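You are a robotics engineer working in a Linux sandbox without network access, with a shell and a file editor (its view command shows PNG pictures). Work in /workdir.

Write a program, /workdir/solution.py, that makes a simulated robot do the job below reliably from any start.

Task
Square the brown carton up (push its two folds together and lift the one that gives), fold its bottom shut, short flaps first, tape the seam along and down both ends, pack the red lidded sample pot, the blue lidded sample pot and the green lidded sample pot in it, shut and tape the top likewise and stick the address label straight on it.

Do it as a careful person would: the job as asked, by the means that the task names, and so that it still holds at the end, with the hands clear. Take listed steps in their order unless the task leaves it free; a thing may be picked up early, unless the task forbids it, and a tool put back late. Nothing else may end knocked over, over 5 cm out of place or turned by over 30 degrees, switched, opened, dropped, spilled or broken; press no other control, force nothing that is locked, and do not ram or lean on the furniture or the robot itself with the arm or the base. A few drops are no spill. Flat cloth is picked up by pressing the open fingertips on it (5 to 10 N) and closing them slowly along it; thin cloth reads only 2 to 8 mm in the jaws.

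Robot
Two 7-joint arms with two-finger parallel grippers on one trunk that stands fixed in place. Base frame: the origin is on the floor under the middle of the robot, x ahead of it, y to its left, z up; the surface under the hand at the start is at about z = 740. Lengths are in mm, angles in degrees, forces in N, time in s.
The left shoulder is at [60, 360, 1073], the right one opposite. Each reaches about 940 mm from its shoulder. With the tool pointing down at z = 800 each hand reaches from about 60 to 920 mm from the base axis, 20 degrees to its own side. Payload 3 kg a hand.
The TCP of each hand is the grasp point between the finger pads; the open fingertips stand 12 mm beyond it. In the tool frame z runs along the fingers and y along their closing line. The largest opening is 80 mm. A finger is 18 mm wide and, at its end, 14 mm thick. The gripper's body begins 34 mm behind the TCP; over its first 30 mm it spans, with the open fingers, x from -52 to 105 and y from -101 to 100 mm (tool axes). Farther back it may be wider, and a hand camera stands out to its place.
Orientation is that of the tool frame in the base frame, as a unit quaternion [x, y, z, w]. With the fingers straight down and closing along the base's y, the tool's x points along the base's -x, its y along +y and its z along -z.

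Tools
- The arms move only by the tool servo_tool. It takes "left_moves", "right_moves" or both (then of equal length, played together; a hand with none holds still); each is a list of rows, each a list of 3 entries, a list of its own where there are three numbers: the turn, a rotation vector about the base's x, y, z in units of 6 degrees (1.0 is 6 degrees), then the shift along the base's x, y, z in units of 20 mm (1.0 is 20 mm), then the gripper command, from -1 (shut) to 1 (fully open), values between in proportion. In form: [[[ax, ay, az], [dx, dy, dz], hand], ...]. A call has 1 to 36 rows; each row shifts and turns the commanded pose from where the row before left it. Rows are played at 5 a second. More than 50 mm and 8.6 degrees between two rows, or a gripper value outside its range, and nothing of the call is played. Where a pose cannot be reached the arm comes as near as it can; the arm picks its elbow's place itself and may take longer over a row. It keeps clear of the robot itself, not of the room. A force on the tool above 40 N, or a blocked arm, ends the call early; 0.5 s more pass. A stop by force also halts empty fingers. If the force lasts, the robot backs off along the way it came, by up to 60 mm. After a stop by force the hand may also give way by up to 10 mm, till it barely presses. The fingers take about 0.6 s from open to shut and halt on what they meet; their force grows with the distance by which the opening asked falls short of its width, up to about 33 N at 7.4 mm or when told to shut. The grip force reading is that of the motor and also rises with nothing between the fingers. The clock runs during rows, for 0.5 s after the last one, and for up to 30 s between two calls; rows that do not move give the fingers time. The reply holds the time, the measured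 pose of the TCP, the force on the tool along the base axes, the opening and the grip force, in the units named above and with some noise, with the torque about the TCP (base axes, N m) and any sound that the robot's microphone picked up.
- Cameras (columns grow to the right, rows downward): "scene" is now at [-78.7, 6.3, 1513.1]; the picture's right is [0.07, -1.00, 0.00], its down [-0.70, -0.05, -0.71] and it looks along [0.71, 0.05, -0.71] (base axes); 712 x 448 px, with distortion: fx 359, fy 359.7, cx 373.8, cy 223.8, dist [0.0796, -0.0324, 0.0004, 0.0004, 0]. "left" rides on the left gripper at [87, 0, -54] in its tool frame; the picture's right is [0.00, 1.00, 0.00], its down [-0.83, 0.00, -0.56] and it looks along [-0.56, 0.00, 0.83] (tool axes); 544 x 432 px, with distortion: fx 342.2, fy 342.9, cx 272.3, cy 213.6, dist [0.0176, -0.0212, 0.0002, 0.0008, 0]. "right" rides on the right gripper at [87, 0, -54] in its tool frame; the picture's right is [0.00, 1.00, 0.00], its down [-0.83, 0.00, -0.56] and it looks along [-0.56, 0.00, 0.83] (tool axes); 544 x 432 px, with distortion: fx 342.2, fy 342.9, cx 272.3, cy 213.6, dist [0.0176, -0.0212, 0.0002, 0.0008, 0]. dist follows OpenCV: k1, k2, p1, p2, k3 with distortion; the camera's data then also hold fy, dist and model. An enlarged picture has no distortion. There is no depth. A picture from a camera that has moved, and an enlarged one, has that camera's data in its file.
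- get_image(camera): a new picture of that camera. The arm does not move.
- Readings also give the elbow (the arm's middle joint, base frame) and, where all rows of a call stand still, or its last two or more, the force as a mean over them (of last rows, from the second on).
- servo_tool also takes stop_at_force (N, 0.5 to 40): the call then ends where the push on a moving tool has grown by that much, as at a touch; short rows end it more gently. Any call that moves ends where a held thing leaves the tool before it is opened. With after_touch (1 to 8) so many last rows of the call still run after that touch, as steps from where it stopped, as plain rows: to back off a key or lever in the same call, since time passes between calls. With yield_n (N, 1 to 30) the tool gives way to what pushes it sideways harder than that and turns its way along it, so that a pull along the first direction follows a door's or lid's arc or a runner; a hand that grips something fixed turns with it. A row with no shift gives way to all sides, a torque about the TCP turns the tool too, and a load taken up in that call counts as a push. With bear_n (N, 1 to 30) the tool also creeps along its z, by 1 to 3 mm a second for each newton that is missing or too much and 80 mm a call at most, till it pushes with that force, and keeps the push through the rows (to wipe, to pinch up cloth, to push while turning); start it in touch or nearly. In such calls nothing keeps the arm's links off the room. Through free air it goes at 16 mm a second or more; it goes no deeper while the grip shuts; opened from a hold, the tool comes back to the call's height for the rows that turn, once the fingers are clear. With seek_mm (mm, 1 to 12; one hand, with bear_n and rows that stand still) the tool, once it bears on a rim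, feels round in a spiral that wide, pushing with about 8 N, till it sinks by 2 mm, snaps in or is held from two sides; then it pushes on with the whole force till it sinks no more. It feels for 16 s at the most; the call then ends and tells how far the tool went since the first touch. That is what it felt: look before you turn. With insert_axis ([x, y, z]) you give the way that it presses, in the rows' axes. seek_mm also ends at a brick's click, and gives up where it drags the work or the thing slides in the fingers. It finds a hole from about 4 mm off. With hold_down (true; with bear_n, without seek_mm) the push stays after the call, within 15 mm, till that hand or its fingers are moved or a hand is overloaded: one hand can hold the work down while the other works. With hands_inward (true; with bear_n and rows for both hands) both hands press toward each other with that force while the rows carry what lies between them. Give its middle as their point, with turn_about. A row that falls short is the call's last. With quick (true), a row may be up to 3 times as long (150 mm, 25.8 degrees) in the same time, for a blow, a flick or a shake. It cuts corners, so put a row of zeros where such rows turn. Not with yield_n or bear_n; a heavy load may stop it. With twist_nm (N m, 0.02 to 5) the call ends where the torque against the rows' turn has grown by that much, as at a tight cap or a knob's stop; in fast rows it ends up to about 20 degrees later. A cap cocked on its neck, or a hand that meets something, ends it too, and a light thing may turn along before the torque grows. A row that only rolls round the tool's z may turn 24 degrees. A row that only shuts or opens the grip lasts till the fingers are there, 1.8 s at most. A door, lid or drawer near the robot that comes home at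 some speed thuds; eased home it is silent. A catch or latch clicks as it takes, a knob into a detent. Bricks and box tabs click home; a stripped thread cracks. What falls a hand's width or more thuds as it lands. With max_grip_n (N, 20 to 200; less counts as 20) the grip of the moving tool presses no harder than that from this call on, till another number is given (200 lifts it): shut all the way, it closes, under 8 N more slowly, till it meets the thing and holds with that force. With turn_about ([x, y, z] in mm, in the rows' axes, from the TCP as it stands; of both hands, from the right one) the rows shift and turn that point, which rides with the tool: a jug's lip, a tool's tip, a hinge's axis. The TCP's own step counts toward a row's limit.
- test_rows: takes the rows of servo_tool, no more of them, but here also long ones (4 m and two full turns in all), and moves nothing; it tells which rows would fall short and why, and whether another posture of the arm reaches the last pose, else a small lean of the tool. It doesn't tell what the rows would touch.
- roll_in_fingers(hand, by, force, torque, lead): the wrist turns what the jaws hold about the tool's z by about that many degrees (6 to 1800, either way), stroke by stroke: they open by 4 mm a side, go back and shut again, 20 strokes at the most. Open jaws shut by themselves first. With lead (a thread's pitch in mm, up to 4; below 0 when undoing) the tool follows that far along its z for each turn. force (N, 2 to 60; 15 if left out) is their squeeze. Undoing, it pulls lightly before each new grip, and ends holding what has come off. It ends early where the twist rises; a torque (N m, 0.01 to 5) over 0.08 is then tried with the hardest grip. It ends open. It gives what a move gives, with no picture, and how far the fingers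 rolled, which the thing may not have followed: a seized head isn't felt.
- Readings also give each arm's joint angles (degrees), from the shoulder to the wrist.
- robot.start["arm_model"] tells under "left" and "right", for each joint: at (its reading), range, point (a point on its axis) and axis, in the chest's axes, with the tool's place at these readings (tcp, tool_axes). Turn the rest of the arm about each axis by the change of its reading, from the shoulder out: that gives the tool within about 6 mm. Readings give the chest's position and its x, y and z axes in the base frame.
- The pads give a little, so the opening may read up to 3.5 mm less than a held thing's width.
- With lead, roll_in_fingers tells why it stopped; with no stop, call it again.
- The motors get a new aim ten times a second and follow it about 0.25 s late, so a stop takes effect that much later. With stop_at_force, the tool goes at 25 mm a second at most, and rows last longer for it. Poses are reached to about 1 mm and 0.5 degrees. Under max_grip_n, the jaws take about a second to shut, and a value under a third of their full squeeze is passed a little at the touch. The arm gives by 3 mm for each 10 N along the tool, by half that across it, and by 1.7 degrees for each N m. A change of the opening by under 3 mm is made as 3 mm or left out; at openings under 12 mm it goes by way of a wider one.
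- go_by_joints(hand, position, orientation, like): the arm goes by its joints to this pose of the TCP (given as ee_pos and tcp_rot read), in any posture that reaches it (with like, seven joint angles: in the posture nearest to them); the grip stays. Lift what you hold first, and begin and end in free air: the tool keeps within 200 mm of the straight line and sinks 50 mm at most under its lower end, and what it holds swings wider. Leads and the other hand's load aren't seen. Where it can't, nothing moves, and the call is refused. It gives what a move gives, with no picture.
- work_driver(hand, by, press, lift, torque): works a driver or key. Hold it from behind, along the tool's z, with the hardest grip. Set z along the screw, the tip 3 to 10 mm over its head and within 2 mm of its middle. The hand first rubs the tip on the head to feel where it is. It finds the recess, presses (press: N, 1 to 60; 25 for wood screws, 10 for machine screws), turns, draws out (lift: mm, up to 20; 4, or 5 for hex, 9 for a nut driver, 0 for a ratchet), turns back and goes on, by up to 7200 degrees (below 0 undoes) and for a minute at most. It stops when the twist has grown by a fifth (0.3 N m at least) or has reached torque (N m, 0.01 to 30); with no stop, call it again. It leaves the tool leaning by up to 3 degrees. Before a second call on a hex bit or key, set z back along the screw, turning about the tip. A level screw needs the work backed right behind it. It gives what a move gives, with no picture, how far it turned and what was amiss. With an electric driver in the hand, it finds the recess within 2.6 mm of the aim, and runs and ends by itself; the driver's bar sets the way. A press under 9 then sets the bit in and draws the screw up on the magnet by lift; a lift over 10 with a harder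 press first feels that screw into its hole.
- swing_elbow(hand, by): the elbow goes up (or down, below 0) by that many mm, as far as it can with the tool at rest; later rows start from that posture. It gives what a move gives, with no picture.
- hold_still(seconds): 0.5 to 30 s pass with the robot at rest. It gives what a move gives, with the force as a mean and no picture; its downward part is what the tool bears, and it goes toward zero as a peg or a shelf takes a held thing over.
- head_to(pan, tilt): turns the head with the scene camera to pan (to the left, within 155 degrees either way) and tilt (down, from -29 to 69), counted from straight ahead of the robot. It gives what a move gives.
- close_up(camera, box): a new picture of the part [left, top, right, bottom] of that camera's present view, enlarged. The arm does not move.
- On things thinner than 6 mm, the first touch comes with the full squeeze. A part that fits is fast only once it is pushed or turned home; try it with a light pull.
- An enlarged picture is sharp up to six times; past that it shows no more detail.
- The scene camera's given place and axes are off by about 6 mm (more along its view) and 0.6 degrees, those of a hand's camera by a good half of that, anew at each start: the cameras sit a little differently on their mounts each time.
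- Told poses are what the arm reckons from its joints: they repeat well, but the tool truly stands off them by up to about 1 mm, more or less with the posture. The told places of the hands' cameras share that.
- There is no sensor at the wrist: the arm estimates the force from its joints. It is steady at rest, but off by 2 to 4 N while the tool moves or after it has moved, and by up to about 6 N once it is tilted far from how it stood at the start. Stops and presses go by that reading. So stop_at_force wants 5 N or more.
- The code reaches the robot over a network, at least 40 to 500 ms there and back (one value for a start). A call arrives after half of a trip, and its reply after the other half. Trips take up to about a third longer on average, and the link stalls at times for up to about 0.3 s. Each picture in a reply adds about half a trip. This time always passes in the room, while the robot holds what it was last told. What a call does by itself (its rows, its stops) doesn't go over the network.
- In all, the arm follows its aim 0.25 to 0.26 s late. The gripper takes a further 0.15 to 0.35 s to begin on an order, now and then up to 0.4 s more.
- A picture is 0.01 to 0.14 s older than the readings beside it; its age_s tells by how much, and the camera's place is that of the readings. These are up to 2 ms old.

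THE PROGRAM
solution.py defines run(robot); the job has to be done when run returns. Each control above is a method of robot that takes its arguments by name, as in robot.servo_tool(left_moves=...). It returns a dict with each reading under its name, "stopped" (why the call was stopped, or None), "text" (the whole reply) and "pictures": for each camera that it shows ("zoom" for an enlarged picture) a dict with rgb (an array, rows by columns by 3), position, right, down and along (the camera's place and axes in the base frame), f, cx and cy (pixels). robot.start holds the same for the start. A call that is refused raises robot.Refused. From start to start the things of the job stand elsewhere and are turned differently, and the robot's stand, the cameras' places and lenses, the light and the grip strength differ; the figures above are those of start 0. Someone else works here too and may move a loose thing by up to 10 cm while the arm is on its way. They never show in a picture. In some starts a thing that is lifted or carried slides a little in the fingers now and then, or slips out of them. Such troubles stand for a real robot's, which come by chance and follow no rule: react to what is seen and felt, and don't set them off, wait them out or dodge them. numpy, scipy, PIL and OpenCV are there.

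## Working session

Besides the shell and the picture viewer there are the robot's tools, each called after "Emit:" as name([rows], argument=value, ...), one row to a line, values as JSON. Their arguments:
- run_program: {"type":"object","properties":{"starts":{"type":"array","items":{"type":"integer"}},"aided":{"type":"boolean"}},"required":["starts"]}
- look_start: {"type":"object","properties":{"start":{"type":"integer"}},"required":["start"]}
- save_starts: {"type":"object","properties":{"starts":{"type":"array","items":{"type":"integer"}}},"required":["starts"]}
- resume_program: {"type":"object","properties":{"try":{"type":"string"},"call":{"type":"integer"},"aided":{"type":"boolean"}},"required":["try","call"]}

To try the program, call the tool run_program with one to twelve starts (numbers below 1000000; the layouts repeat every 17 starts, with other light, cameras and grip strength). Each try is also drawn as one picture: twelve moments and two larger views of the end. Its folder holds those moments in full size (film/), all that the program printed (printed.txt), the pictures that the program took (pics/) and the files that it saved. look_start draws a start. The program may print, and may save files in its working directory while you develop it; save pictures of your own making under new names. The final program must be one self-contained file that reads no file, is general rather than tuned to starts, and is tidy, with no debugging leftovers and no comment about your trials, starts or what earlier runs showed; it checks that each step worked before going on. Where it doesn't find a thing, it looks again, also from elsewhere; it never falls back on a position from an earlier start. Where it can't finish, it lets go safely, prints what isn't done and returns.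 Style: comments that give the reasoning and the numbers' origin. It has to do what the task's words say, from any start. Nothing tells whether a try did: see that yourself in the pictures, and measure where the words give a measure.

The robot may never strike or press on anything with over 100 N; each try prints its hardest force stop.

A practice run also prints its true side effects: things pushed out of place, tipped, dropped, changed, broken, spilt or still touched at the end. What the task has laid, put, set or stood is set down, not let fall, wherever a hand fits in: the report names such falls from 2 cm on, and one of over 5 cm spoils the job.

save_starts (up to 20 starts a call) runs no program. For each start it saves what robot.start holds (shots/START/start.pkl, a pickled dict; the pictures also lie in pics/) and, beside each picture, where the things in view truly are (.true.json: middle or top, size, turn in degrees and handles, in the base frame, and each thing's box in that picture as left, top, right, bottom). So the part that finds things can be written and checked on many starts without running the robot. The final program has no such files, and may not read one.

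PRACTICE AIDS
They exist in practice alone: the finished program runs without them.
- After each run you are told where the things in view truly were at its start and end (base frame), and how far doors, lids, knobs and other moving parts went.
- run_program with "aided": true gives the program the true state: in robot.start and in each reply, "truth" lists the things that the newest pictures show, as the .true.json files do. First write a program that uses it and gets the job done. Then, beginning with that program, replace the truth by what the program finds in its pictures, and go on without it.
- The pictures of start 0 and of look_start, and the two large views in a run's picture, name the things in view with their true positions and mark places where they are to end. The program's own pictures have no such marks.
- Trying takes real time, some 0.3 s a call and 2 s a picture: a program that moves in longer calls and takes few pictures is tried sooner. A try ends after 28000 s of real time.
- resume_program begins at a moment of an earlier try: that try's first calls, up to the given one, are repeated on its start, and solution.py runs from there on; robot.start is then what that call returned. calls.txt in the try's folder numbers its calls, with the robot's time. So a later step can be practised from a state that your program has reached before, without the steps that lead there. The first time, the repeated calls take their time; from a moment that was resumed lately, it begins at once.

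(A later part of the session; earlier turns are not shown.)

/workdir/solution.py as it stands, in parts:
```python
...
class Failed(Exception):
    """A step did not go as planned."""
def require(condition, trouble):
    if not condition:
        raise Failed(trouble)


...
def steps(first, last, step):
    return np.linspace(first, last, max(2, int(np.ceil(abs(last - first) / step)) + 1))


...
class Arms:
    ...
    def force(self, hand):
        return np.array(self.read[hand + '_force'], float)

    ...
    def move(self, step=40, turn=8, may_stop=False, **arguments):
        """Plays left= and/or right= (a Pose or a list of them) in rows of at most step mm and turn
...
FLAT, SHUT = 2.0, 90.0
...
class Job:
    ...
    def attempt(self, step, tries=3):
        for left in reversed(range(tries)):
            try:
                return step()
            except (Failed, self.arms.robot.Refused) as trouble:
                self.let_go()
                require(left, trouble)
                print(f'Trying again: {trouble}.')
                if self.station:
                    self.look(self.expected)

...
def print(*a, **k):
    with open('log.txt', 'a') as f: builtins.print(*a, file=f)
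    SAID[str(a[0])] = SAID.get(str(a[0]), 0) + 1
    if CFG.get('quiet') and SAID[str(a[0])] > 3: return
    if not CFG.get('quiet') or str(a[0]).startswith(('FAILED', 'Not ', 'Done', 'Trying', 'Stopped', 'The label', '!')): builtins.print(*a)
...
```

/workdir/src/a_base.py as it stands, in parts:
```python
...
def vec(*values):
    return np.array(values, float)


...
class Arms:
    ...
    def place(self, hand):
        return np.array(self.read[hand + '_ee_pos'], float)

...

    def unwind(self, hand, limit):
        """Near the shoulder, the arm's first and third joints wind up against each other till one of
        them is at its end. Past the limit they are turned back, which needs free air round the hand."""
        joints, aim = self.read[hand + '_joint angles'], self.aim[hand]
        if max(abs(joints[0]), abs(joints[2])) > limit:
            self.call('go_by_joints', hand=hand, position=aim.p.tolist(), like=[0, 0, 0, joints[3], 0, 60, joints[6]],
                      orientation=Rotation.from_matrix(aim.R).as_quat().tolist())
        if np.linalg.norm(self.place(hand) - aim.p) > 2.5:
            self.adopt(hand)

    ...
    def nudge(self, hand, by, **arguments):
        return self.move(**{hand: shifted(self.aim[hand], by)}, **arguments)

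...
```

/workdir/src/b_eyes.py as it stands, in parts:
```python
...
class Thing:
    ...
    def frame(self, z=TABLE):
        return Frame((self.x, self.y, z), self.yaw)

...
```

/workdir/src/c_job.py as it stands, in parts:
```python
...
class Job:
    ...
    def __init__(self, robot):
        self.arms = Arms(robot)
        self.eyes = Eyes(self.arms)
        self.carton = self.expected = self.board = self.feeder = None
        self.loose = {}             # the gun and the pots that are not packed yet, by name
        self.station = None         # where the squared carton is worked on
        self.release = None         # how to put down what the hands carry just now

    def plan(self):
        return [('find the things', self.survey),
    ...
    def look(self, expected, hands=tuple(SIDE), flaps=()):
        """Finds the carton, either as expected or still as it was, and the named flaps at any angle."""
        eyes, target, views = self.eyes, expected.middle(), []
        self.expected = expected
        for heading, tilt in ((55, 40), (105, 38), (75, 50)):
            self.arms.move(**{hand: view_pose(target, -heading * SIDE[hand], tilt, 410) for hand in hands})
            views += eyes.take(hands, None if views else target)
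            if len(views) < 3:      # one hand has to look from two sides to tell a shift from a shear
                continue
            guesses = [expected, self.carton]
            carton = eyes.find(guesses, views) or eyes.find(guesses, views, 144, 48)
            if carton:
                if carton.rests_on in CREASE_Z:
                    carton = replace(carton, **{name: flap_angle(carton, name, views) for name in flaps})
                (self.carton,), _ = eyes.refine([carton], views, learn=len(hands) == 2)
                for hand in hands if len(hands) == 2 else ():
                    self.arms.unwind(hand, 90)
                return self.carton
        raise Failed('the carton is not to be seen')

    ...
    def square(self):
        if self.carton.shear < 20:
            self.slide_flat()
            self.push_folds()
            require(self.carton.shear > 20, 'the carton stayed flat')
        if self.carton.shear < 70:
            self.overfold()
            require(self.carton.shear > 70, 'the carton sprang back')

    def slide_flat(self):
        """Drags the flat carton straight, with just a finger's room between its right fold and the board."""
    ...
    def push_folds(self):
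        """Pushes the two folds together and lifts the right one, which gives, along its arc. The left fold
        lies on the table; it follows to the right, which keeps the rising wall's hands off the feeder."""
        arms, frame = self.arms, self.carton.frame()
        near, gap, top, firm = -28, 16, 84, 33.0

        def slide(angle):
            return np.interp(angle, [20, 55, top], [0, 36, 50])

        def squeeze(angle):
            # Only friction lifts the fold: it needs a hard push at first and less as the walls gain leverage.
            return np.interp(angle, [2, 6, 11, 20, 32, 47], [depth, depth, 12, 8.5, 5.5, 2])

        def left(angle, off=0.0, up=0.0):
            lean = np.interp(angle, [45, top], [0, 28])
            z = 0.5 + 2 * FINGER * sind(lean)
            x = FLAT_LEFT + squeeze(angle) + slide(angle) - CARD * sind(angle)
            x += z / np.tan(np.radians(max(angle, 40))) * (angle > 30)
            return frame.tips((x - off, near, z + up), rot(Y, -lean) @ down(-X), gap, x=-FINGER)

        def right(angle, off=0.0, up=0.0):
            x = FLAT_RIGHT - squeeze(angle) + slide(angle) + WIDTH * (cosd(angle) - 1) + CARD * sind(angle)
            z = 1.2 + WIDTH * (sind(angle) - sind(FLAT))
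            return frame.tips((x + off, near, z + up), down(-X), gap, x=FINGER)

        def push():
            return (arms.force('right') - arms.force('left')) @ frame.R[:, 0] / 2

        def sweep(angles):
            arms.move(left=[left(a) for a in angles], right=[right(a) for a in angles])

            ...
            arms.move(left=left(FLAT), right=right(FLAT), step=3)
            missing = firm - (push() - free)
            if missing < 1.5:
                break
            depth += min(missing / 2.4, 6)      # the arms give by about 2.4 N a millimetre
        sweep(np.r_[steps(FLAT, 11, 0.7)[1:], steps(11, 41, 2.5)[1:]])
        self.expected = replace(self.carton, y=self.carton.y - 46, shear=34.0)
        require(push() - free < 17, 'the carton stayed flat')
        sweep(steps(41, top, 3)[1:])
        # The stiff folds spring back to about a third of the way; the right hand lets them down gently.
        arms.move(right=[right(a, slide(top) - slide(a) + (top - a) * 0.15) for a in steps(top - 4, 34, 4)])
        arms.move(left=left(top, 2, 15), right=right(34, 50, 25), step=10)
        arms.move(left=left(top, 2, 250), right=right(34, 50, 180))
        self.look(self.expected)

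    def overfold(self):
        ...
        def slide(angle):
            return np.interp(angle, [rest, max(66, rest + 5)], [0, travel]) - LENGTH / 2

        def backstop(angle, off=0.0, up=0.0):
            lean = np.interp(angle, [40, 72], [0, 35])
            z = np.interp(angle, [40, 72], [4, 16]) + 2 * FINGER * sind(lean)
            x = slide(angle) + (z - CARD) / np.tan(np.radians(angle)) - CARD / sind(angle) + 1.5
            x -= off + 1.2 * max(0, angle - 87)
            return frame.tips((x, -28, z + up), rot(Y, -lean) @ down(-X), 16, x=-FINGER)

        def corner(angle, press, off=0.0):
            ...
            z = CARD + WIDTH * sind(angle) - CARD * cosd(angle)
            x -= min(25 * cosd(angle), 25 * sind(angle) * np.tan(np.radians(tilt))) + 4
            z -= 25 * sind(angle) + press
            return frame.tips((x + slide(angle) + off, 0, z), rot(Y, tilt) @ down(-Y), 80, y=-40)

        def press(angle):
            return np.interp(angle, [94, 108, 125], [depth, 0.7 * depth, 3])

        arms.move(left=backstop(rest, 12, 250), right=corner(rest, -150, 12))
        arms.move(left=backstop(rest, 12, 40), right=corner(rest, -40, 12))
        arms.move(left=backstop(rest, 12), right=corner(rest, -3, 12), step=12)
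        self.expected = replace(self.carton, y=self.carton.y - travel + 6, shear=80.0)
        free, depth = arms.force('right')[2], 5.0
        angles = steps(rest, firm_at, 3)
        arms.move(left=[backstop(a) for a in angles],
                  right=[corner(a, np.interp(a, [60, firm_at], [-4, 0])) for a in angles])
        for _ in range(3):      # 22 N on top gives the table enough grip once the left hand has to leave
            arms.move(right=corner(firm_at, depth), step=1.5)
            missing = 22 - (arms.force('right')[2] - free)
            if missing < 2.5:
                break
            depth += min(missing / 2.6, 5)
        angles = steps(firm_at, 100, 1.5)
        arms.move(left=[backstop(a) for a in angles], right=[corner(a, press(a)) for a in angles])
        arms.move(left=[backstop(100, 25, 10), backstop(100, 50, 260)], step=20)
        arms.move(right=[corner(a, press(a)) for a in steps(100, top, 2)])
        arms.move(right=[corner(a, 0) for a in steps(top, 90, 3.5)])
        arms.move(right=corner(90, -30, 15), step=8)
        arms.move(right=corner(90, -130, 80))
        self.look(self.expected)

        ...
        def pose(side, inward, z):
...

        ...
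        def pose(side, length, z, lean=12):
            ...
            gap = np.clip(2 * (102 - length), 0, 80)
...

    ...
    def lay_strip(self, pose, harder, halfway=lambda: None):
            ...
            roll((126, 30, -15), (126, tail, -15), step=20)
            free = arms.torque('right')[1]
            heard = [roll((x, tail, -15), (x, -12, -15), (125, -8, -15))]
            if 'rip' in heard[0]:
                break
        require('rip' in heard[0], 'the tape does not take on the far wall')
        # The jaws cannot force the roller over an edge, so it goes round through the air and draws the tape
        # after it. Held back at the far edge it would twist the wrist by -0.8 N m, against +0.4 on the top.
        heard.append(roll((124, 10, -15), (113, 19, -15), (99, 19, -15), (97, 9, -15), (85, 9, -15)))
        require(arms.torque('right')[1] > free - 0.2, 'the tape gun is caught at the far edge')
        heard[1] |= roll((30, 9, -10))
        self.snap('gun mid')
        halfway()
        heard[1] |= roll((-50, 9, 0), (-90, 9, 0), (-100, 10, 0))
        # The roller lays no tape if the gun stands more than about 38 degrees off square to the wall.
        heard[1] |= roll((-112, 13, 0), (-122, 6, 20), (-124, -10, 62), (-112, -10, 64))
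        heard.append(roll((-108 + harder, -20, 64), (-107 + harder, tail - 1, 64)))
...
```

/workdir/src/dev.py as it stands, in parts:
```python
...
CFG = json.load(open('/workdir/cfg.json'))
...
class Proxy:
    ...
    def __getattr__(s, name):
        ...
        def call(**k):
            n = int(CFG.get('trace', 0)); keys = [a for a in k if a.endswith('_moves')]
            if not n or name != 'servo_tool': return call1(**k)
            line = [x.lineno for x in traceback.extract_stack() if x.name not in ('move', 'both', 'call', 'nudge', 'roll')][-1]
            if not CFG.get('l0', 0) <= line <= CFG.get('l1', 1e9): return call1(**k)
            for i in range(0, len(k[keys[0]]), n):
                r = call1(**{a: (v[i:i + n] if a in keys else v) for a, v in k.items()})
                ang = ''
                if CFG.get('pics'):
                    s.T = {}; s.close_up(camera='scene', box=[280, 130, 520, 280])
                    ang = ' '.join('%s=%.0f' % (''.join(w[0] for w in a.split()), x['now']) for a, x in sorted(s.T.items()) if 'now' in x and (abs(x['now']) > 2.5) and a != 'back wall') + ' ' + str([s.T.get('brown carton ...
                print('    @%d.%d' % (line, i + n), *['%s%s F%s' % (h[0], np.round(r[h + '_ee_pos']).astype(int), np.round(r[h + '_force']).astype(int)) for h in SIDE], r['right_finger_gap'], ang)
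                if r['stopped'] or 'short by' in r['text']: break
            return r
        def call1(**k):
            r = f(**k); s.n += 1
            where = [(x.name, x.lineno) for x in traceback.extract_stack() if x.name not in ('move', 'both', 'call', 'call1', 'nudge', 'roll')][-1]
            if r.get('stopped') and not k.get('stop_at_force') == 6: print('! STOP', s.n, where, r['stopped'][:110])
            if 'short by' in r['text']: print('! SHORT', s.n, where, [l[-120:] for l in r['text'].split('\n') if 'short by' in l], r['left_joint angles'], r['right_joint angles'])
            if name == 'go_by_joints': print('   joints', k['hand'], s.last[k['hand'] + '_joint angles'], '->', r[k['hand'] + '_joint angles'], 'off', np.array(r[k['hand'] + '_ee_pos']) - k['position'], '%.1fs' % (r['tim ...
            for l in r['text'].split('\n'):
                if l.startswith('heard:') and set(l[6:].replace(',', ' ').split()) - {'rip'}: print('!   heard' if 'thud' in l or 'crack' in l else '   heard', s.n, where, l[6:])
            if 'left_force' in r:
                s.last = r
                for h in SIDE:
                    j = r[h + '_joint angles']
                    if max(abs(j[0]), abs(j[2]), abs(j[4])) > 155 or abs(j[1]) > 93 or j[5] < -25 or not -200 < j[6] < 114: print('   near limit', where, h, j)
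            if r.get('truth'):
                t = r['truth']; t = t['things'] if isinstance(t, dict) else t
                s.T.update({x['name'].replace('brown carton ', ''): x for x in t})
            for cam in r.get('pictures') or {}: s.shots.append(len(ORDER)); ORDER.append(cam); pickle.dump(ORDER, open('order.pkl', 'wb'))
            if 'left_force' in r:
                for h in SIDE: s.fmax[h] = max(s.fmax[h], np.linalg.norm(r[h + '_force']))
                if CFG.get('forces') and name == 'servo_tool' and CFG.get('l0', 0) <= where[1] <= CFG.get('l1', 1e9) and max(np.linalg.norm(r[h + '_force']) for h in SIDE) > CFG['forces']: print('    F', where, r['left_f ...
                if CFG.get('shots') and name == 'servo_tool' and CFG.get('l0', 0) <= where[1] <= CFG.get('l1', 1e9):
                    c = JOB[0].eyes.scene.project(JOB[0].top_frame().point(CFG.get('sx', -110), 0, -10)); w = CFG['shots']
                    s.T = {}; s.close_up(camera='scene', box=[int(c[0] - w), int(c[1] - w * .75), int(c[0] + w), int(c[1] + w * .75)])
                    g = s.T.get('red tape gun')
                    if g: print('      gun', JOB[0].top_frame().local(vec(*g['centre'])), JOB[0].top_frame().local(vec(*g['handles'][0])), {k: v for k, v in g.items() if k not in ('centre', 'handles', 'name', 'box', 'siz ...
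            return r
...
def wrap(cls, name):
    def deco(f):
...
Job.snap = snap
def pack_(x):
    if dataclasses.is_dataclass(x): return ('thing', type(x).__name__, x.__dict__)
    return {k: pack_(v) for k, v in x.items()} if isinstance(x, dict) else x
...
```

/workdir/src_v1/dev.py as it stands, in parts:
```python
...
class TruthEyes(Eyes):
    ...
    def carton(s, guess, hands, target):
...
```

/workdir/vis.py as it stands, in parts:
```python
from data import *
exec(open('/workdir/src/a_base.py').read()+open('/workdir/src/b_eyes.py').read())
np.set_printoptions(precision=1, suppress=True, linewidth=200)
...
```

```bash
cd /workdir && tail -n +9 runs/077_start10/log.txt | cut -c1-160 | head -30
```

```text
   in hand held [-0.2 -0.1 0.6] q 0.51
    F ('lay_strip', 1381) [-4.3, -1.1, 15.8] [0.0, -0.5, -4.2] 21.8 [ 807.   -4. 1036.] [] [0.14, 0.07, 0.1] 
    F ('lay_strip', 1383) [-4.5, -0.8, 16.0] [-0.4, -0.9, -5.7] 22.1 [ 806.   -3. 1075.] ['heard: rip, rip'] [0.23, 0.03, 0.07] 
    F ('lay_strip', 1389) [-3.8, -0.9, 15.6] [1.2, -1.1, 2.2] 22.1 [ 766.   -2. 1096.] ['heard: rip'] [0.47, 0.56, 0.05] 
    F ('lay_strip', 1391) [-3.9, -0.4, 15.4] [3.7, -0.2, 1.9] 22.1 [ 698.    1. 1102.] ['heard: rip, rip'] [0.54, 0.4, 0.35] 
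    gun mid [-1.   0.1  0.5] y 1 22.1 FL [-3.9 -0.4 15.4] [599.0, -70.0, 866.0]
    F ('lay_strip', 1394) [-5.2, 0.7, 15.4] [1.5, 0.3, -3.8] 22.4 [ 536.    8. 1108.] ['heard: rip, rip, rip, rip'] [0.22, 0.47, 0.41] 
    F ('lay_strip', 1396) [-4.8, 0.7, 15.6] [0.7, -1.3, -5.5] 21.8 [ 381.   12. 1053.] [] [0.35, 0.27, 0.21] 
    F ('lay_strip', 1396) [-3.0, 0.4, 15.0] [-5.1, -0.6, -5.3] 22.1 [ 348.   14. 1018.] ['heard: rip'] [0.37, 0.72, 0.12] 
    F ('lay_strip', 1397) [-2.7, 1.2, 15.3] [-5.2, -0.9, -5.1] 22.7 [352.  14. 980.] ['heard: rip'] [0.25, 0.75, 0.31] 
   heard 137 ('lay_strip', 1398)  snap
    F ('lay_strip', 1398) [-2.3, 1.6, 14.9] [-0.4, 0.2, -7.0] 21.8 [ 527.    6. 1166.] ['heard: snap'] [0.42, 0.05, 0.04] 
    gun end [-2.5 -0.2 -0.4] y 0 21.8 FL [-2.3  1.6 14.9] [601.0, -70.0, 866.0]
   look seal flaps [606.7 0.8 -1.9 86.8 90. 90. 90. 90. ] err [ 0.2 -0.7 0. -0.8 -0.4 -0.7 -0.3 -0.3] q 0.36
   fmax 17 8 ['snap']
```

```bash
cd /workdir && sed -i 's/(113, 19, -15), (99, 19, -15), (97, 9, -15), (85, 9, -15)/(113, 19, -15), (101, 19, -15), (99, 9, -15), (85, 9, -15)/' src/c_job.py && cut -c1-220 runs/068_start6/log.txt | head -30; ./mk from 68:6 1; grep -n "def push_folds\|def overfold" solution.py; grep -h -A3 "^1 square" runs/06[138]*/log.txt | grep -v "^--\|^1 sq\|still" | cut -c1-130 | head -40; grep -h -B1 "^2 stand" runs/06[138]*/log.txt | grep fmax
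```

```text
0 find the things [call 0 t0]
   find everywhere tape gun [ 606.5 -385.5 3.3] err [-0.5 -0.5 0.3] q 0.70 best 1.03
   find everywhere red pot [ 573.4 -245.4 0. ] err [-1.6 -0.4 0. ] q 0.70 best 1.08
   find everywhere blue pot [ 653.2 -240.4 0. ] err [-0.8 -0.4 0. ] q 0.66 best 0.99
   find everywhere green pot [ 732.9 -235.9 0. ] err [-1.1 -0.9 0. ] q 0.69 best 1.14
   fmax 1 2 
1 square the carton [call 16 t19]
   still side [689.8 50.5 -92.5 2. ] err [-1.2 -1.5 0.5 0. ] q 0.43 d 0.7
   look slide_flat side [576.7 55.4 -89.7 2. ] err [-0.3 -1.6 0.1 0. ] q 0.42
! STOP 32 ('sweep', 1003) stopped in row 24 (left hand): the force on the tool passed its limit at 40 N (the readings are from after the
   joints left [38.6, -10.9, -39.0, 126.8, -7.6, 61.9, 3.8] -> [-1.0, -8.3, -1.1, 126.8, -0.5, 61.5, -2.0] off [ 0.3  0.  -0.2] 2.0s 
   joints right [31.8, -9.3, -27.3, 126.6, -4.5, 61.9, 7.1] -> [3.8, -8.3, -0.4, 126.8, -0.1, 61.5, 3.5] off [ 0.1 -0.3  0. ] 1.8s 
Trying again: stopped in row 24 (left hand): the force on the tool passed its limit at 40 N (the readings are from after the stop); the commanded pose is now the measured one.
! not found look side [570.9 41.8 -90.4 2. ] err [-0.1 -0.2 0.4 -4.8] <<< q 0.24 best 0.70
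! not found look side [570.9 41.8 -90.4 2. ] err [-0.1 -0.2 0.4 -4.8] <<< q 0.24 best 0.70
! not found look side [570.9 42.3 -90.7 2. ] err [-0.1 0.3 0.1 -4.8] <<< q 0.21 best 0.72
! not found look side [570.9 42.3 -90.7 2. ] err [-0.1 0.3 0.1 -4.8] <<< q 0.21 best 0.72
! not found look side [570.9 42.6 -90.7 2. ] err [-0.1 0.6 0.2 -4.8] <<< q 0.19 best 0.71
! not found look side [570.9 42.6 -90.7 2. ] err [-0.1 0.6 0.2 -4.8] <<< q 0.19 best 0.71
FAILED 1 (Failed('the carton is not to be seen'), [791, 1607, 1633, 833])
resume 068_start6 call 16
977:    def push_folds(self):
1028:    def overfold(self):
   look slide_flat side [578.5 87. -90.4 2. ] err [-0.5 1. -0.1 0. ] q 0.43
   look push_folds side [578.6 39.1 -90.6 33.6] err [-0.4 0.1 -0. -0.1] q 0.41
   look slide_flat side [577.3 135. -90. 2. ] err [ 0.3 -1. -0.3 0. ] q 0.43
   look push_folds side [577.7 85.2 -90.3 34.4] err [-0.3 -0.8 -0. 0.1] q 0.42
   look slide_flat side [576.7 82.2 -90.1 2. ] err [-0.3 -0.8 0.2 0. ] q 0.45
   look push_folds side [576.7 33.6 -89.9 34.5] err [-0.3 0.6 0.1 -0.3] q 0.42
   near limit ('slide_flat', 970) right [57.4, 16.3, -26.5, 109.3, 8.5, 56.4, 117.2]
   look slide_flat side [576.5 169.2 -89.5 2. ] err [-0.5 -0.8 -0.3 0. ] q 0.38
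   look slide_flat side [577. 70.1 -90.6 2. ] err [-0. -0.9 -0.3 0. ] q 0.43
   near limit ('sweep', 1002) right [38.2, 16.0, -10.8, 127.2, 4.7, 37.2, 114.8]
   look slide_flat side [577.2 77.9 -89.9 2. ] err [ 0.2 -0.1 -0.2 0. ] q 0.43
   near limit ('sweep', 1002) right [38.6, 16.8, -10.7, 125.9, 5.0, 37.7, 114.4]
   look slide_flat side [576.8 61.2 -90.1 2. ] err [ 0.8 -0.8 -0.4 0. ] q 0.44
   look push_folds side [578.2 11.1 -90.5 33.9] err [ 0.2 0.1 -0.2 -0.2] q 0.40
   look slide_flat side [575. 89.4 -90.1 2. ] err [-0. -1.6 -0.1 0. ] q 0.40
   near limit ('sweep', 1003) right [40.8, 17.0, -11.4, 125.7, 5.2, 37.7, 115.9]
   look slide_flat side [576.9 83.3 -90.1 2. ] err [-0.1 -0.7 0.2 0. ] q 0.46
   near limit ('sweep', 1003) right [40.7, 16.9, -12.3, 125.9, 5.3, 37.6, 114.9]
   look slide_flat side [577. 72.9 -90. 2. ] err [ 1. -1.1 -0.3 0. ] q 0.46
   look push_folds side [576.8 25.5 -90. 33. ] err [ 0.8 0.5 -0. -0.1] q 0.43
   look slide_flat side [576.7 59.9 -90.2 2. ] err [-0.3 0.9 0.1 0. ] q 0.43
   look push_folds side [576.8 12.8 -90.3 33.4] err [-1.2 -0.2 -0. 0.2] q 0.40
   look slide_flat side [576.9 49.7 -90.1 2. ] err [-1.1 0.7 -0.1 0. ] q 0.41
   look push_folds side [576.8 0.5 -90.2 35.3] err [-1.2 -0.5 -0.2 0.1] q 0.41
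   look slide_flat side [576.3 64.2 -90.1 2. ] err [-0.7 -0.8 -0.1 0. ] q 0.43
   look push_folds side [576.7 15.7 -90.2 34.2] err [-0.3 -0.3 -0.2 -0.1] q 0.42
   look slide_flat side [576.7 55.4 -89.7 2. ] err [-0.3 -1.6 0.1 0. ] q 0.42
! STOP 32 ('sweep', 1003) stopped in row 24 (left hand): the force on the tool passed its limit at 40 N (the readings are from aft
   fmax 33 35 
   fmax 32 32 
   fmax 33 34 
   fmax 32 34 
   fmax 33 37 
   fmax 35 34 
   fmax 34 33 
   fmax 32 34 
   fmax 33 33 
   fmax 36 35 
   fmax 31 32 
   fmax 33 33 
   fmax 32 34 
```

View /workdir/runs/068_start6/film.png

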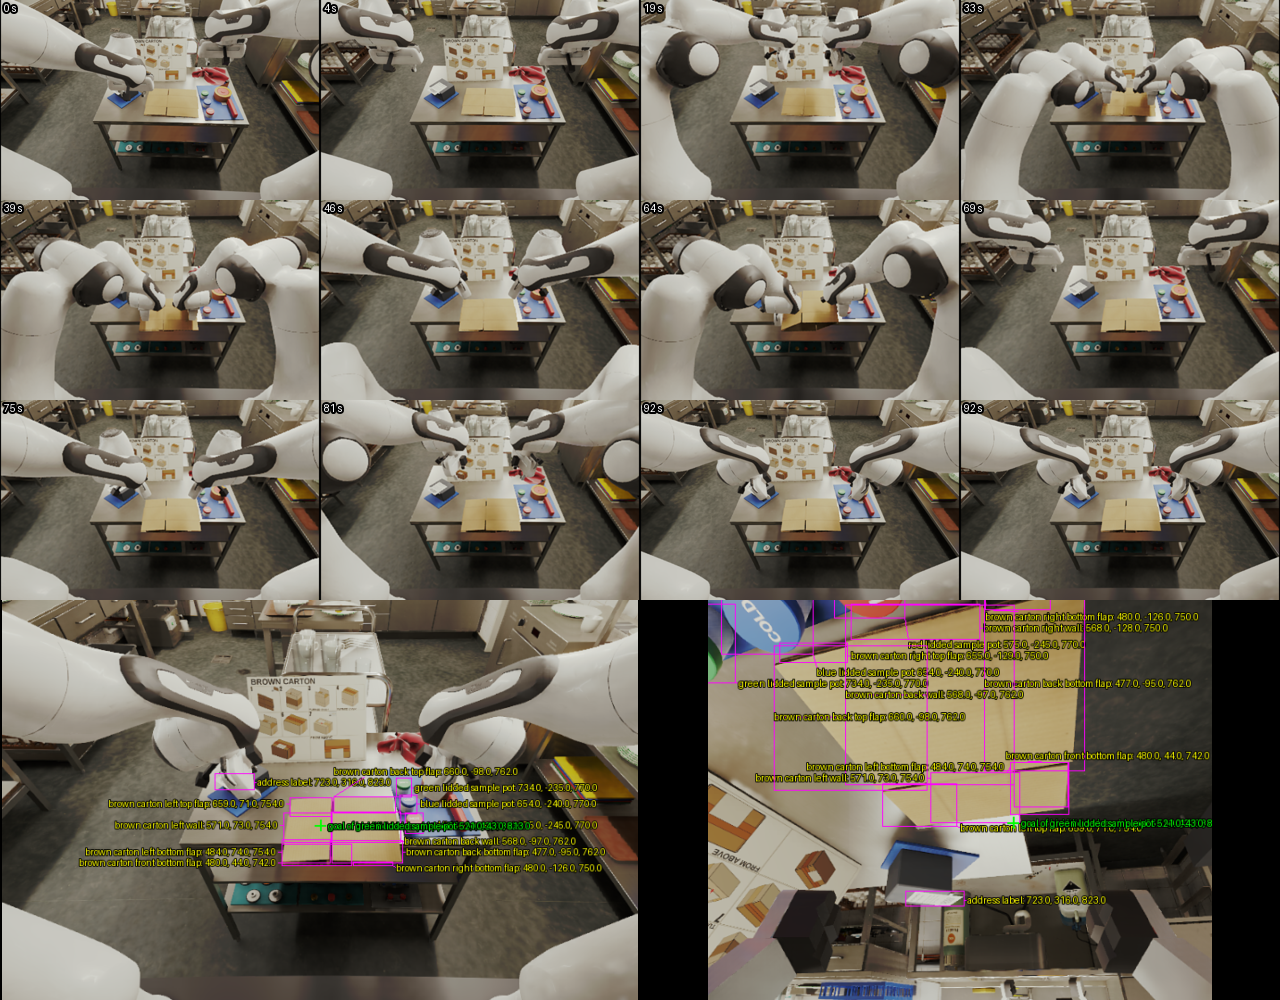

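```bash
cd /workdir && sed -n 26,36p runs/068_start6/calls.txt | cut -c1-250; python3 -c "
import cv2,glob
f=glob.glob('runs/068_start6/film/06*')[0]; im=cv2.imread(f); print(im.shape); h,w=im.shape[:2]
cv2.imwrite('v/m.png',cv2.resize(im[int(h*.3):int(h*.7),int(w*.33):int(w*.73)],None,fx=3,fy=3,interpolation=cv2.INTER_CUBIC))"; ./mk quiet tries=1 trace=2 l0=1003 l1=1024 stop=2 from 68:6 1; sed -n 1003,1008p solution.py
```

```text
26 46.5 s get_image
27 46.7 s close_up
28 53.9 s servo_tool
29 55.4 s servo_tool
30 57.3 s servo_tool
31 58.4 s servo_tool
32 63.7 s servo_tool
33 69.0 s servo_tool
34 71.0 s go_by_joints
35 72.8 s go_by_joints
36 75.2 s servo_tool
(400, 640, 3)
resume 068_start6 call 16
            return (arms.force('right') - arms.force('left')) @ frame.R[:, 0] / 2

        def sweep(angles):
            arms.move(left=[left(a) for a in angles], right=[right(a) for a in angles])

        depth = -6.0
```

View /workdir/v/m.png

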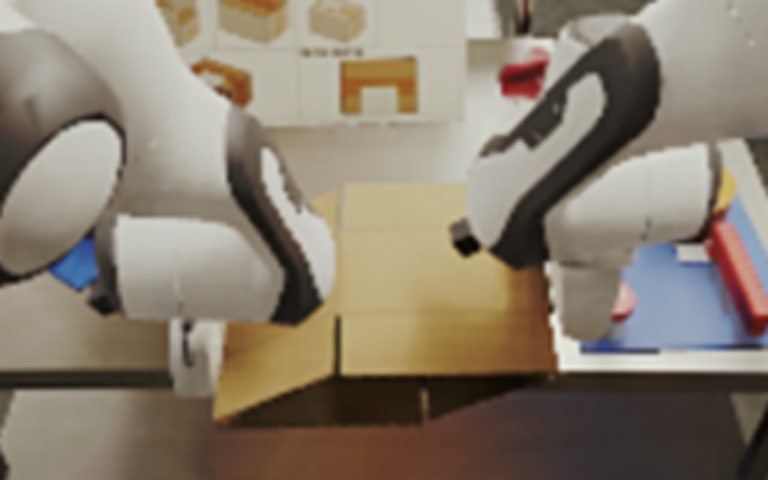

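```bash
cd /workdir && ./mk tries=1 trace=2 l0=1006 l1=1006 stop=2 from 68:6 1; sed -i 's/^        self.look(self.expected)$/&/' solution.py; cat cfg.json
```

```text
resume 068_start6 call 16
{"tries": 1.0, "trace": 2.0, "l0": 1006.0, "l1": 1006.0, "stop": 2.0, "state": "/workdir/runs/068_start6/state01.pkl"}
```

Emit:
resume_program(try="068_start6", call=16, aided=true)

```text
start 6: the program ran to its end; ended at 130 s after 62 calls; force stops 0; side effects: none; picture: runs/078_start6/film.png
truly, at the start (base frame, mm): brown carton middle [690.0, 52.0, 742.0], turned -93.0 degrees; red lidded sample pot middle [574.0, -245.0, 770.0], turned -87.0 degrees; brown carton inside top [641.0, 54.0, 813.0], turned -93.0 degrees; blue lidded sample pot middle [654.0, -240.0, 770.0], turned -87.0 degrees; green lidded sample pot middle [734.0, -236.0, 770.0], turned -87.0 degrees; address label middle [723.0, 316.0, 823.0], turned -128.0 degrees; brown carton left bottom flap middle [605.0, 86.0, 748.0], turned to 0.0 degrees (shut 90.0, open 0.0); brown carton front bottom flap middle [599.0, 56.0, 742.0], turned to 0.0 degrees (shut 90.0, open 0.0); brown carton left wall middle [692.0, 82.0, 748.0], turned to 2.0 degrees (shut 90.0, open 0.0); label feeder middle [749.0, 296.0, 785.0], turned -128.0 degrees; red tape gun middle [699.0, -362.0, 777.0], turned 3.0 degrees; brown carton back bottom flap middle [593.0, -83.0, 751.0], turned to 0.0 degrees (shut 90.0, open 0.0); brown carton right bottom flap middle [595.0, -114.0, 744.0], turned to -0.0 degrees (shut 90.0, open 0.0); sample board middle [704.0, -322.0, 744.0], turned -87.0 degrees; brown carton right wall middle [682.0, -118.0, 744.0], turned to 2.0 degrees (shut 90.0, open 0.0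); label board middle [737.0, 306.0, 744.0], turned -128.0 degrees
truly, at the end (base frame, mm): brown carton middle [579.0, -53.0, 742.0], turned -90.0 degrees; red lidded sample pot middle [575.0, -245.0, 770.0], turned -87.0 degrees; blue lidded sample pot middle [654.0, -240.0, 770.0], turned -87.0 degrees; green lidded sample pot middle [734.0, -235.0, 770.0], turned -87.0 degrees; address label middle [723.0, 316.0, 823.0], turned -128.0 degrees; brown carton back bottom flap middle [488.0, -74.0, 884.0], turned to 0.0 degrees (shut 90.0, open 0.0); brown carton back wall middle [579.0, -73.0, 884.0], turned to 98.3 degrees (shut 90.0, open 0.0); brown carton left bottom flap middle [490.0, 38.0, 813.0], turned to 0.0 degrees (shut 90.0, open 0.0); brown carton right bottom flap middle [492.0, -166.0, 813.0], turned to 0.0 degrees (shut 90.0, open 0.0); brown carton left wall middle [578.0, 39.0, 813.0], turned to 81.7 degrees (shut 90.0, open 0.0); brown carton right wall middle [580.0, -165.0, 813.0], turned to 81.7 degrees (shut 90.0, open 0.0); brown carton back top flap middle [670.0, -72.0, 884.0], turned to 0.0 degrees (shut 90.0, open 0.0); brown carton left top flap middle [665.0, 39.0, 813.0], turned to 0.0 degrees (shut 90.0, open 0.0); brown carton right top flap middle [667.0, -164.0, 813.0], turned to 0.0 degrees (shut 90.0, open 0.0); brown carton front bottom flap middle [487.0, -54.0, 742.0], turned to 0.1 degrees (shut 90.0, open 0.0); brown carton front top flap middle [670.0, -52.0, 742.0], turned to 0.1 degrees (shut 90.0, open 0.0)
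truly, parts that move: brown carton left bottom flap turns from 90 (shut) to 0 (open) degrees: 0 at the start, 0 to 0 on the way, 0 at the end; brown carton front bottom flap turns from 90 (shut) to 0 (open) degrees: 0 at the start, 0 to 0.1 on the way, 0.1 at the end; brown carton left wall turns from 90 (shut) to 0 (open) degrees: 2 at the start, 2 to 135 on the way, 81.7 at the end; brown carton back bottom flap turns from 90 (shut) to 0 (open) degrees: 0 at the start, 0 to 0 on the way, 0 at the end; brown carton right bottom flap turns from 90 (shut) to 0 (open) degrees: -0 at the start, -0 to -0 on the way, 0 at the end; brown carton right wall turns from 90 (shut) to 0 (open) degrees: 2 at the start, 2 to 135 on the way, 81.7 at the end; brown carton back wall turns from 90 (shut) to 0 (open) degrees: 178 at the start, 45 to 178 on the way, 98.3 at the end; brown carton right top flap turns from 90 (shut) to 0 (open) degrees: -0 at the start, -0 to -0 on the way, 0 at the end
1 square the carton [call 16 t20]
   still side [689.9 50.3 -92.8 2. ] err [-1.1 -1.7 -0.2 0. ] q 0.41 d 0.7
   look slide_flat side [576.2 55.6 -89.8 2. ] err [ 0.2 -1.4 -0.1 0. ] q 0.42
    @1006.2 l[548 164 753] F[-1 32  4] r[ 551 -192  757] F[  0 -31   0] 16.4 
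    @1006.4 l[548 164 753] F[ 0 32  3] r[ 551 -192  760] F[  2 -31  -1] 16.4 
    @1006.6 l[548 164 753] F[ 0 32  3] r[ 550 -192  764] F[  1 -30   0] 16.4 
    @1006.8 l[548 164 753] F[ 0 31  2] r[ 551 -192  768] F[  0 -29   2] 16.4 
    @1006.10 l[548 164 752] F[ 0 29  3] r[ 551 -191  771] F[  2 -30   2] 16.4 
    @1006.12 l[548 164 752] F[ 0 27  2] r[ 551 -191  774] F[  1 -27   2] 16.4 
    @1006.14 l[548 165 752] F[ 0 25  2] r[ 551 -189  783] F[  1 -26   2] 16.4 
    @1006.16 l[548 165 752] F[ 0 20  1] r[ 551 -186  796] F[  1 -20   4] 16.4 
    @1006.18 l[548 163 752] F[-1 20  1] r[ 551 -184  807] F[  1 -15   4] 16.4 
    @1006.20 l[547 158 752] F[-1 17  1] r[ 551 -185  817] F[  0 -12   3] 16.4 
    @1006.22 l[547 152 752] F[ 0 14 -1] r[ 551 -184  828] F[ 0 -9  4] 16.4 
    @1006.24 l[547 147 752] F[-1 12  0] r[ 551 -183  838] F[ 0 -7  3] 16.4 
    @1006.26 l[548 145 752] F[ 1  9 -3] r[ 551 -182  843] F[ 1 -7  4] 16.4 
    @1006.2 l[547 139 752] F[0 7 0] r[ 551 -179  853] F[ 0 -5  3] 16.4 
    @1006.4 l[547 133 753] F[ 0  5 -2] r[ 551 -174  862] F[ 0 -6  3] 16.4 
    @1006.6 l[547 130 754] F[-1  6 -1] r[ 551 -167  870] F[ 1 -4  3] 16.4 
    @1006.8 l[548 128 754] F[ 0  7 -2] r[ 551 -157  877] F[ 0 -5  3] 16.4 
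    @1006.10 l[548 126 755] F[ 0  6 -2] r[ 551 -148  883] F[ 0 -5  3] 16.4 
    @1006.12 l[547 124 755] F[-1  7 -2] r[ 552 -138  887] F[ 0 -5  3] 16.4 
    @1006.14 l[548 123 755] F[ 0  8 -2] r[ 551 -127  890] F[ 2 -6  5] 16.4 
    @1006.16 l[548 122 756] F[ 1  7 -1] r[ 551 -121  891] F[ 0 -4  4] 16.4 
   look push_folds side [576.5 4.8 -89.8 34.8] err [-0.5 -0.2 -0.1 -0.1] q 0.40
   joints left [-107.2, 16.4, 142.5, 133.6, -8.0, 47.3, -14.8] -> [16.1, -13.3, 16.7, 133.3, 11.7, 47.9, -29.3] off [ 0.8 -0.4 -0.3] 6.7s 
   look overfold side [578.4 -53.4 -89.5 81.8] err [-0.6 -0.4 -0.1 0.1] q 0.48
   fmax 32 32
```

```bash
cd /workdir && python3 - <<'P'
s=open('src/c_job.py').read()
s=s.replace("""            guesses = [expected, self.carton]
""","""            guesses = [expected, self.carton]
            if expected.rests_on == 'side':     # the folds may have sprung back to any angle
                guesses += [replace(expected, shear=shear) for shear in (8.0, 16.0, 25.0, 45.0, 57.0, 70.0)]
""")
s=s.replace("""        if self.carton.shear < 20:
            self.slide_flat()
            self.push_folds()
            require(self.carton.shear > 20, 'the carton stayed flat')
""","""        if self.carton.shear < 25:
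            self.slide_flat()
            self.push_folds()
            require(self.carton.shear > 25, 'the carton stayed flat')
""")
s=s.replace("""        near, gap, top, firm = -28, 16, 84, 33.0
""","""        near, gap, first, top = -28, 16, max(self.carton.shear, FLAT), 84
""")
s=s.replace("""        def squeeze(angle):
            # Only friction lifts the fold: it needs a hard push at first and less as the walls gain leverage.
            return np.interp(angle, [2, 6, 11, 20, 32, 47], [depth, depth, 12, 8.5, 5.5, 2])
""","""        def force(angle):
            # Only friction lifts the fold: it needs a hard push at first and less as the walls gain leverage.
            return np.interp(angle, [6, 11, 20, 32, 47], [33, 28, 20, 13, 5])

        def squeeze(angle):
            return force(angle) / 2.4 + slack       # the arms give by about 2.4 N a millimetre
""")
a=s.index("        depth = -6.0\n"); b=s.index("        sweep(steps(41, top, 3)[1:])")
s=s[:a]+"""        slack = -force(first) / 2.4 - 6
        arms.move(left=[left(first, 0, 250), left(first, 0, 20)], right=[right(first, 0, 250), right(first, 0, 20)])
        arms.move(left=left(first), right=right(first), step=5)
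        free, slack = push(), -3.0
        for _ in range(3):
            arms.move(left=left(first), right=right(first), step=3)
            missing = force(first) - (push() - free)
            if missing < 1.5:
                break
            slack += min(missing / 2.4, 4)
        self.expected = replace(self.carton, y=self.carton.y - 20, shear=12.0)
        sweep([a for a in np.r_[steps(FLAT, 11, 0.7), steps(11, 41, 2.5)[1:]] if a > first])
        require(push() - free < 17, 'the carton stayed flat')
        self.expected = replace(self.carton, y=self.carton.y - 46, shear=34.0)
"""+s[b:]
s=s.replace("""            return np.interp(angle, [20, 55, top], [0, 36, 50])""","""            return np.interp(angle, [max(first, 20), 55, top], [0, 36, 50])""")
open('src/c_job.py','w').write(s)
s=open('src/dev.py').read()
s=s.replace("def pack_(x):","""@wrap(Arms, 'move')
def _(old, s, *a, **k):
    o = old(s, *a, **k)
    lines = [x.lineno for x in traceback.extract_stack()]
    for key in [k for k in CFG if k.startswith('fail')]:
        if CFG[key] in lines: CFG[key] = -1; raise Failed('injected ' + key)
    return o
def pack_(x):""")
s=s.replace("if x.name not in ('move', 'both', 'call', 'nudge', 'roll')","if x.name not in ('move', 'both', 'call', 'nudge', 'roll', '_', '<lambda>')").replace("('move', 'both', 'call', 'call1', 'nudge', 'roll')","('move', 'both', 'call', 'call1', 'nudge', 'roll', '_', '<lambda>')")
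open('src/dev.py','w').write(s)
P
cat > ln <<'E'
#!/bin/bash
grep -nF -- "$1" /workdir/solution.py | sed -n "${2:-1}p" | cut -d: -f1
E
chmod +x ln; ./mk from 68:6 1; ./mk forces=5 l0=977 l1=1035 fail=$(./ln "sweep([a for a") stop=2 from 68:6 1; cat cfg.json
```

```text
resume 068_start6 call 16
resume 068_start6 call 16
{"forces": 5.0, "l0": 977.0, "l1": 1035.0, "fail": 1024.0, "stop": 2.0, "state": "/workdir/runs/068_start6/state01.pkl"}
```

Emit:
resume_program(try="068_start6", call=16, aided=true)

```text
start 6: the program ran to its end; ended at 120 s after 32 calls; force stops 0; side effects: none; picture: runs/079_start6/film.png
truly, at the start (base frame, mm): brown carton middle [690.0, 52.0, 742.0], turned -93.0 degrees; red lidded sample pot middle [574.0, -245.0, 770.0], turned -87.0 degrees; brown carton inside top [641.0, 54.0, 813.0], turned -93.0 degrees; blue lidded sample pot middle [654.0, -240.0, 770.0], turned -87.0 degrees; green lidded sample pot middle [734.0, -236.0, 770.0], turned -87.0 degrees; address label middle [723.0, 316.0, 823.0], turned -128.0 degrees; brown carton left bottom flap middle [605.0, 86.0, 748.0], turned to 0.0 degrees (shut 90.0, open 0.0); brown carton front bottom flap middle [599.0, 56.0, 742.0], turned to 0.0 degrees (shut 90.0, open 0.0); brown carton left wall middle [692.0, 82.0, 748.0], turned to 2.0 degrees (shut 90.0, open 0.0); label feeder middle [749.0, 296.0, 785.0], turned -128.0 degrees; red tape gun middle [699.0, -362.0, 777.0], turned 3.0 degrees; brown carton back bottom flap middle [593.0, -83.0, 751.0], turned to 0.0 degrees (shut 90.0, open 0.0); brown carton right bottom flap middle [595.0, -114.0, 744.0], turned to -0.0 degrees (shut 90.0, open 0.0); sample board middle [704.0, -322.0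, 744.0], turned -87.0 degrees; brown carton right wall middle [682.0, -118.0, 744.0], turned to 2.0 degrees (shut 90.0, open 0.0); label board middle [737.0, 306.0, 744.0], turned -128.0 degrees
truly, at the end (base frame, mm): brown carton middle [267.0, 138.0, 57.0], turned -54.0 degrees; red lidded sample pot middle [575.0, -245.0, 770.0], turned -87.0 degrees; blue lidded sample pot middle [654.0, -240.0, 770.0], turned -87.0 degrees; green lidded sample pot middle [734.0, -235.0, 770.0], turned -87.0 degrees; address label middle [723.0, 316.0, 823.0], turned -128.0 degrees; red tape gun middle [700.0, -362.0, 777.0], turned 3.0 degrees; sample board middle [704.0, -322.0, 744.0], turned -87.0 degrees; label feeder middle [749.0, 296.0, 785.0], turned -128.0 degrees; label board middle [737.0, 306.0, 744.0], turned -128.0 degrees
truly, parts that move: brown carton left bottom flap turns from 90 (shut) to 0 (open) degrees: 0 at the start, 0 to 0 on the way, 0 at the end; brown carton front bottom flap turns from 90 (shut) to 0 (open) degrees: 0 at the start, 0 to 0.1 on the way, 0.1 at the end; brown carton left wall turns from 90 (shut) to 0 (open) degrees: 2 at the start, 2 to 41.6 on the way, 41.6 at the end; brown carton back bottom flap turns from 90 (shut) to 0 (open) degrees: 0 at the start, 0 to 0 on the way, 0 at the end; brown carton right bottom flap turns from 90 (shut) to 0 (open) degrees: -0 at the start, -0 to -0 on the way, 0 at the end; brown carton right wall turns from 90 (shut) to 0 (open) degrees: 2 at the start, 2 to 41.6 on the way, 41.6 at the end; brown carton back wall turns from 90 (shut) to 0 (open) degrees: 178 at the start, 138.4 to 178 on the way, 138.4 at the end; brown carton back top flap turns from 90 (shut) to 0 (open) degrees: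 0 at the start, 0 to 0 on the way, 0 at the end
1 square the carton [call 16 t20]
   still side [690. 50.3 -92.8 2. ] err [-1. -1.7 0.2 0. ] q 0.41 d 0.6
   look slide_flat side [576.1 55.6 -89.9 2. ] err [ 0.1 -1.4 -0.2 0. ] q 0.42
    F ('push_folds', 1018) [0.1, 24.1, 2.3] [0.4, -23.6, 4.6] 16.4 [ 548. -192.  755.] [] [-0.02, 0.12, 0.35] 
    F ('push_folds', 1018) [0.0, 31.2, 3.5] [-0.5, -32.8, 6.0] 16.4 [ 548. -192.  755.] [] [-0.05, 0.14, 0.44] 
    F ('sweep', 1011) [-0.6, 10.0, -0.5] [0.5, -8.0, 3.1] 16.4 [ 548. -181.  844.] [] [0.01, 0.12, -0.09] 
!   heard 34 ('park', 814)  thud, thud, thud, thud
   joints left [38.7, -11.2, -39.1, 126.9, -8.0, 62.1, 3.9] -> [-0.7, -8.3, -1.5, 126.7, -0.3, 61.7, -2.3] off [0.  0.  0.3] 2.1s 
   joints right [31.5, -9.4, -26.7, 126.5, -4.8, 62.1, 7.4] -> [2.1, -8.2, 1.3, 126.6, 0.3, 61.7, 3.2] off [ 0.2 -0.1  0.3] 1.8s 
Trying again: injected fail.
! not found look side [614.7 55.7 -90.1 49.5] q 0.10 best 0.34
! not found look side [637.1 117.1 -90.5 2. ] q 0.13 best 0.29
! not found look side [615.7 31.9 -90.1 47.2] q 0.11 best 0.38
! not found look side [615.7 31.9 -90.1 47.2] q 0.11 best 0.38
! not found look side [615.7 30.7 -90.1 47.4] q 0.08 best 0.39
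! not found look side [615.7 30.7 -90.1 47.4] q 0.08 best 0.39
FAILED 1 (Failed('the carton is not to be seen'), [794, 1638, 1666, 838])
```

```bash
cd /workdir && python3 - <<'P'
s=open('src/c_job.py').read()
s=s.replace("""        def sweep(angles):
            arms.move(left=[left(a) for a in angles], right=[right(a) for a in angles])

        slack""","""        def sweep(angles, loose=False):
            ways = [(a, (squeeze(a) + 3) * loose) for a in angles]
            arms.move(left=[left(*way) for way in ways], right=[right(*way) for way in ways])

        slack""")
s=s.replace("""        free, slack = push(), -3.0
""","""        self.release = lambda: sweep(steps(arms.reached('right', right, first, top), first, 3), loose=True)
        free, slack = push(), -3.0
""")
s=s.replace("""        sweep(steps(41, top, 3)[1:])
""","""        sweep(steps(41, top, 3)[1:])
        self.release = None
""")
s=s.replace("""        arms.move(left=backstop(rest, 12, 250), right=corner(rest, -150, 12))
""","""        def let_back():
            # The folds spring back by about 50 degrees from wherever they were bent to.
            reached = arms.reached('right', lambda angle: corner(angle, 0), rest, top)
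            back = max(rest, reached - 46)
            arms.move(right=[corner(a, 0, slide(reached) - slide(a)) for a in steps(reached, back, 3.5)])
            arms.nudge('right', frame.R @ vec(15, 0, 30), step=8)
            arms.nudge('right', frame.R @ vec(65, 0, 100))

        arms.move(left=backstop(rest, 12, 250), right=corner(rest, -150, 12))
""")
s=s.replace("""        free, depth = arms.force('right')[2], 5.0
""","""        self.release = let_back
        free, depth = arms.force('right')[2], 5.0
""")
s=s.replace("""        arms.move(right=[corner(a, 0) for a in steps(top, 90, 3.5)])
        arms.move(right=corner(90, -30, 15), step=8)
        arms.move(right=corner(90, -130, 80))
""","""        self.release = None
        let_back()
""")
open('src/c_job.py','w').write(s)
s=open('src/a_base.py').read()
s=s.replace("""    def unwind(self""","""    def reached(self, hand, pose, first, last):
        \"\"\"How far the hand has come on a path: the value for which pose(value) is nearest to it.\"\"\"
        return min(steps(first, last, 1), key=lambda value: np.linalg.norm(pose(value).p - self.place(hand)))

    def unwind(self""")
open('src/a_base.py','w').write(s)
P
./mk from 68:6 1; ./mk forces=5 l0=977 l1=1100 fail=$(./ln "sweep([a for a") fail2=$(./ln "arms.move(left=[backstop(a) for a in angles], right=[corner(a, press(a))") stop=2 from 68:6 1; cat cfg.json
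```

```text
resume 068_start6 call 16
resume 068_start6 call 16
{"forces": 5.0, "l0": 977.0, "l1": 1100.0, "fail": 1030.0, "fail2": 1094.0, "stop": 2.0, "state": "/workdir/runs/068_start6/state01.pkl"}
```

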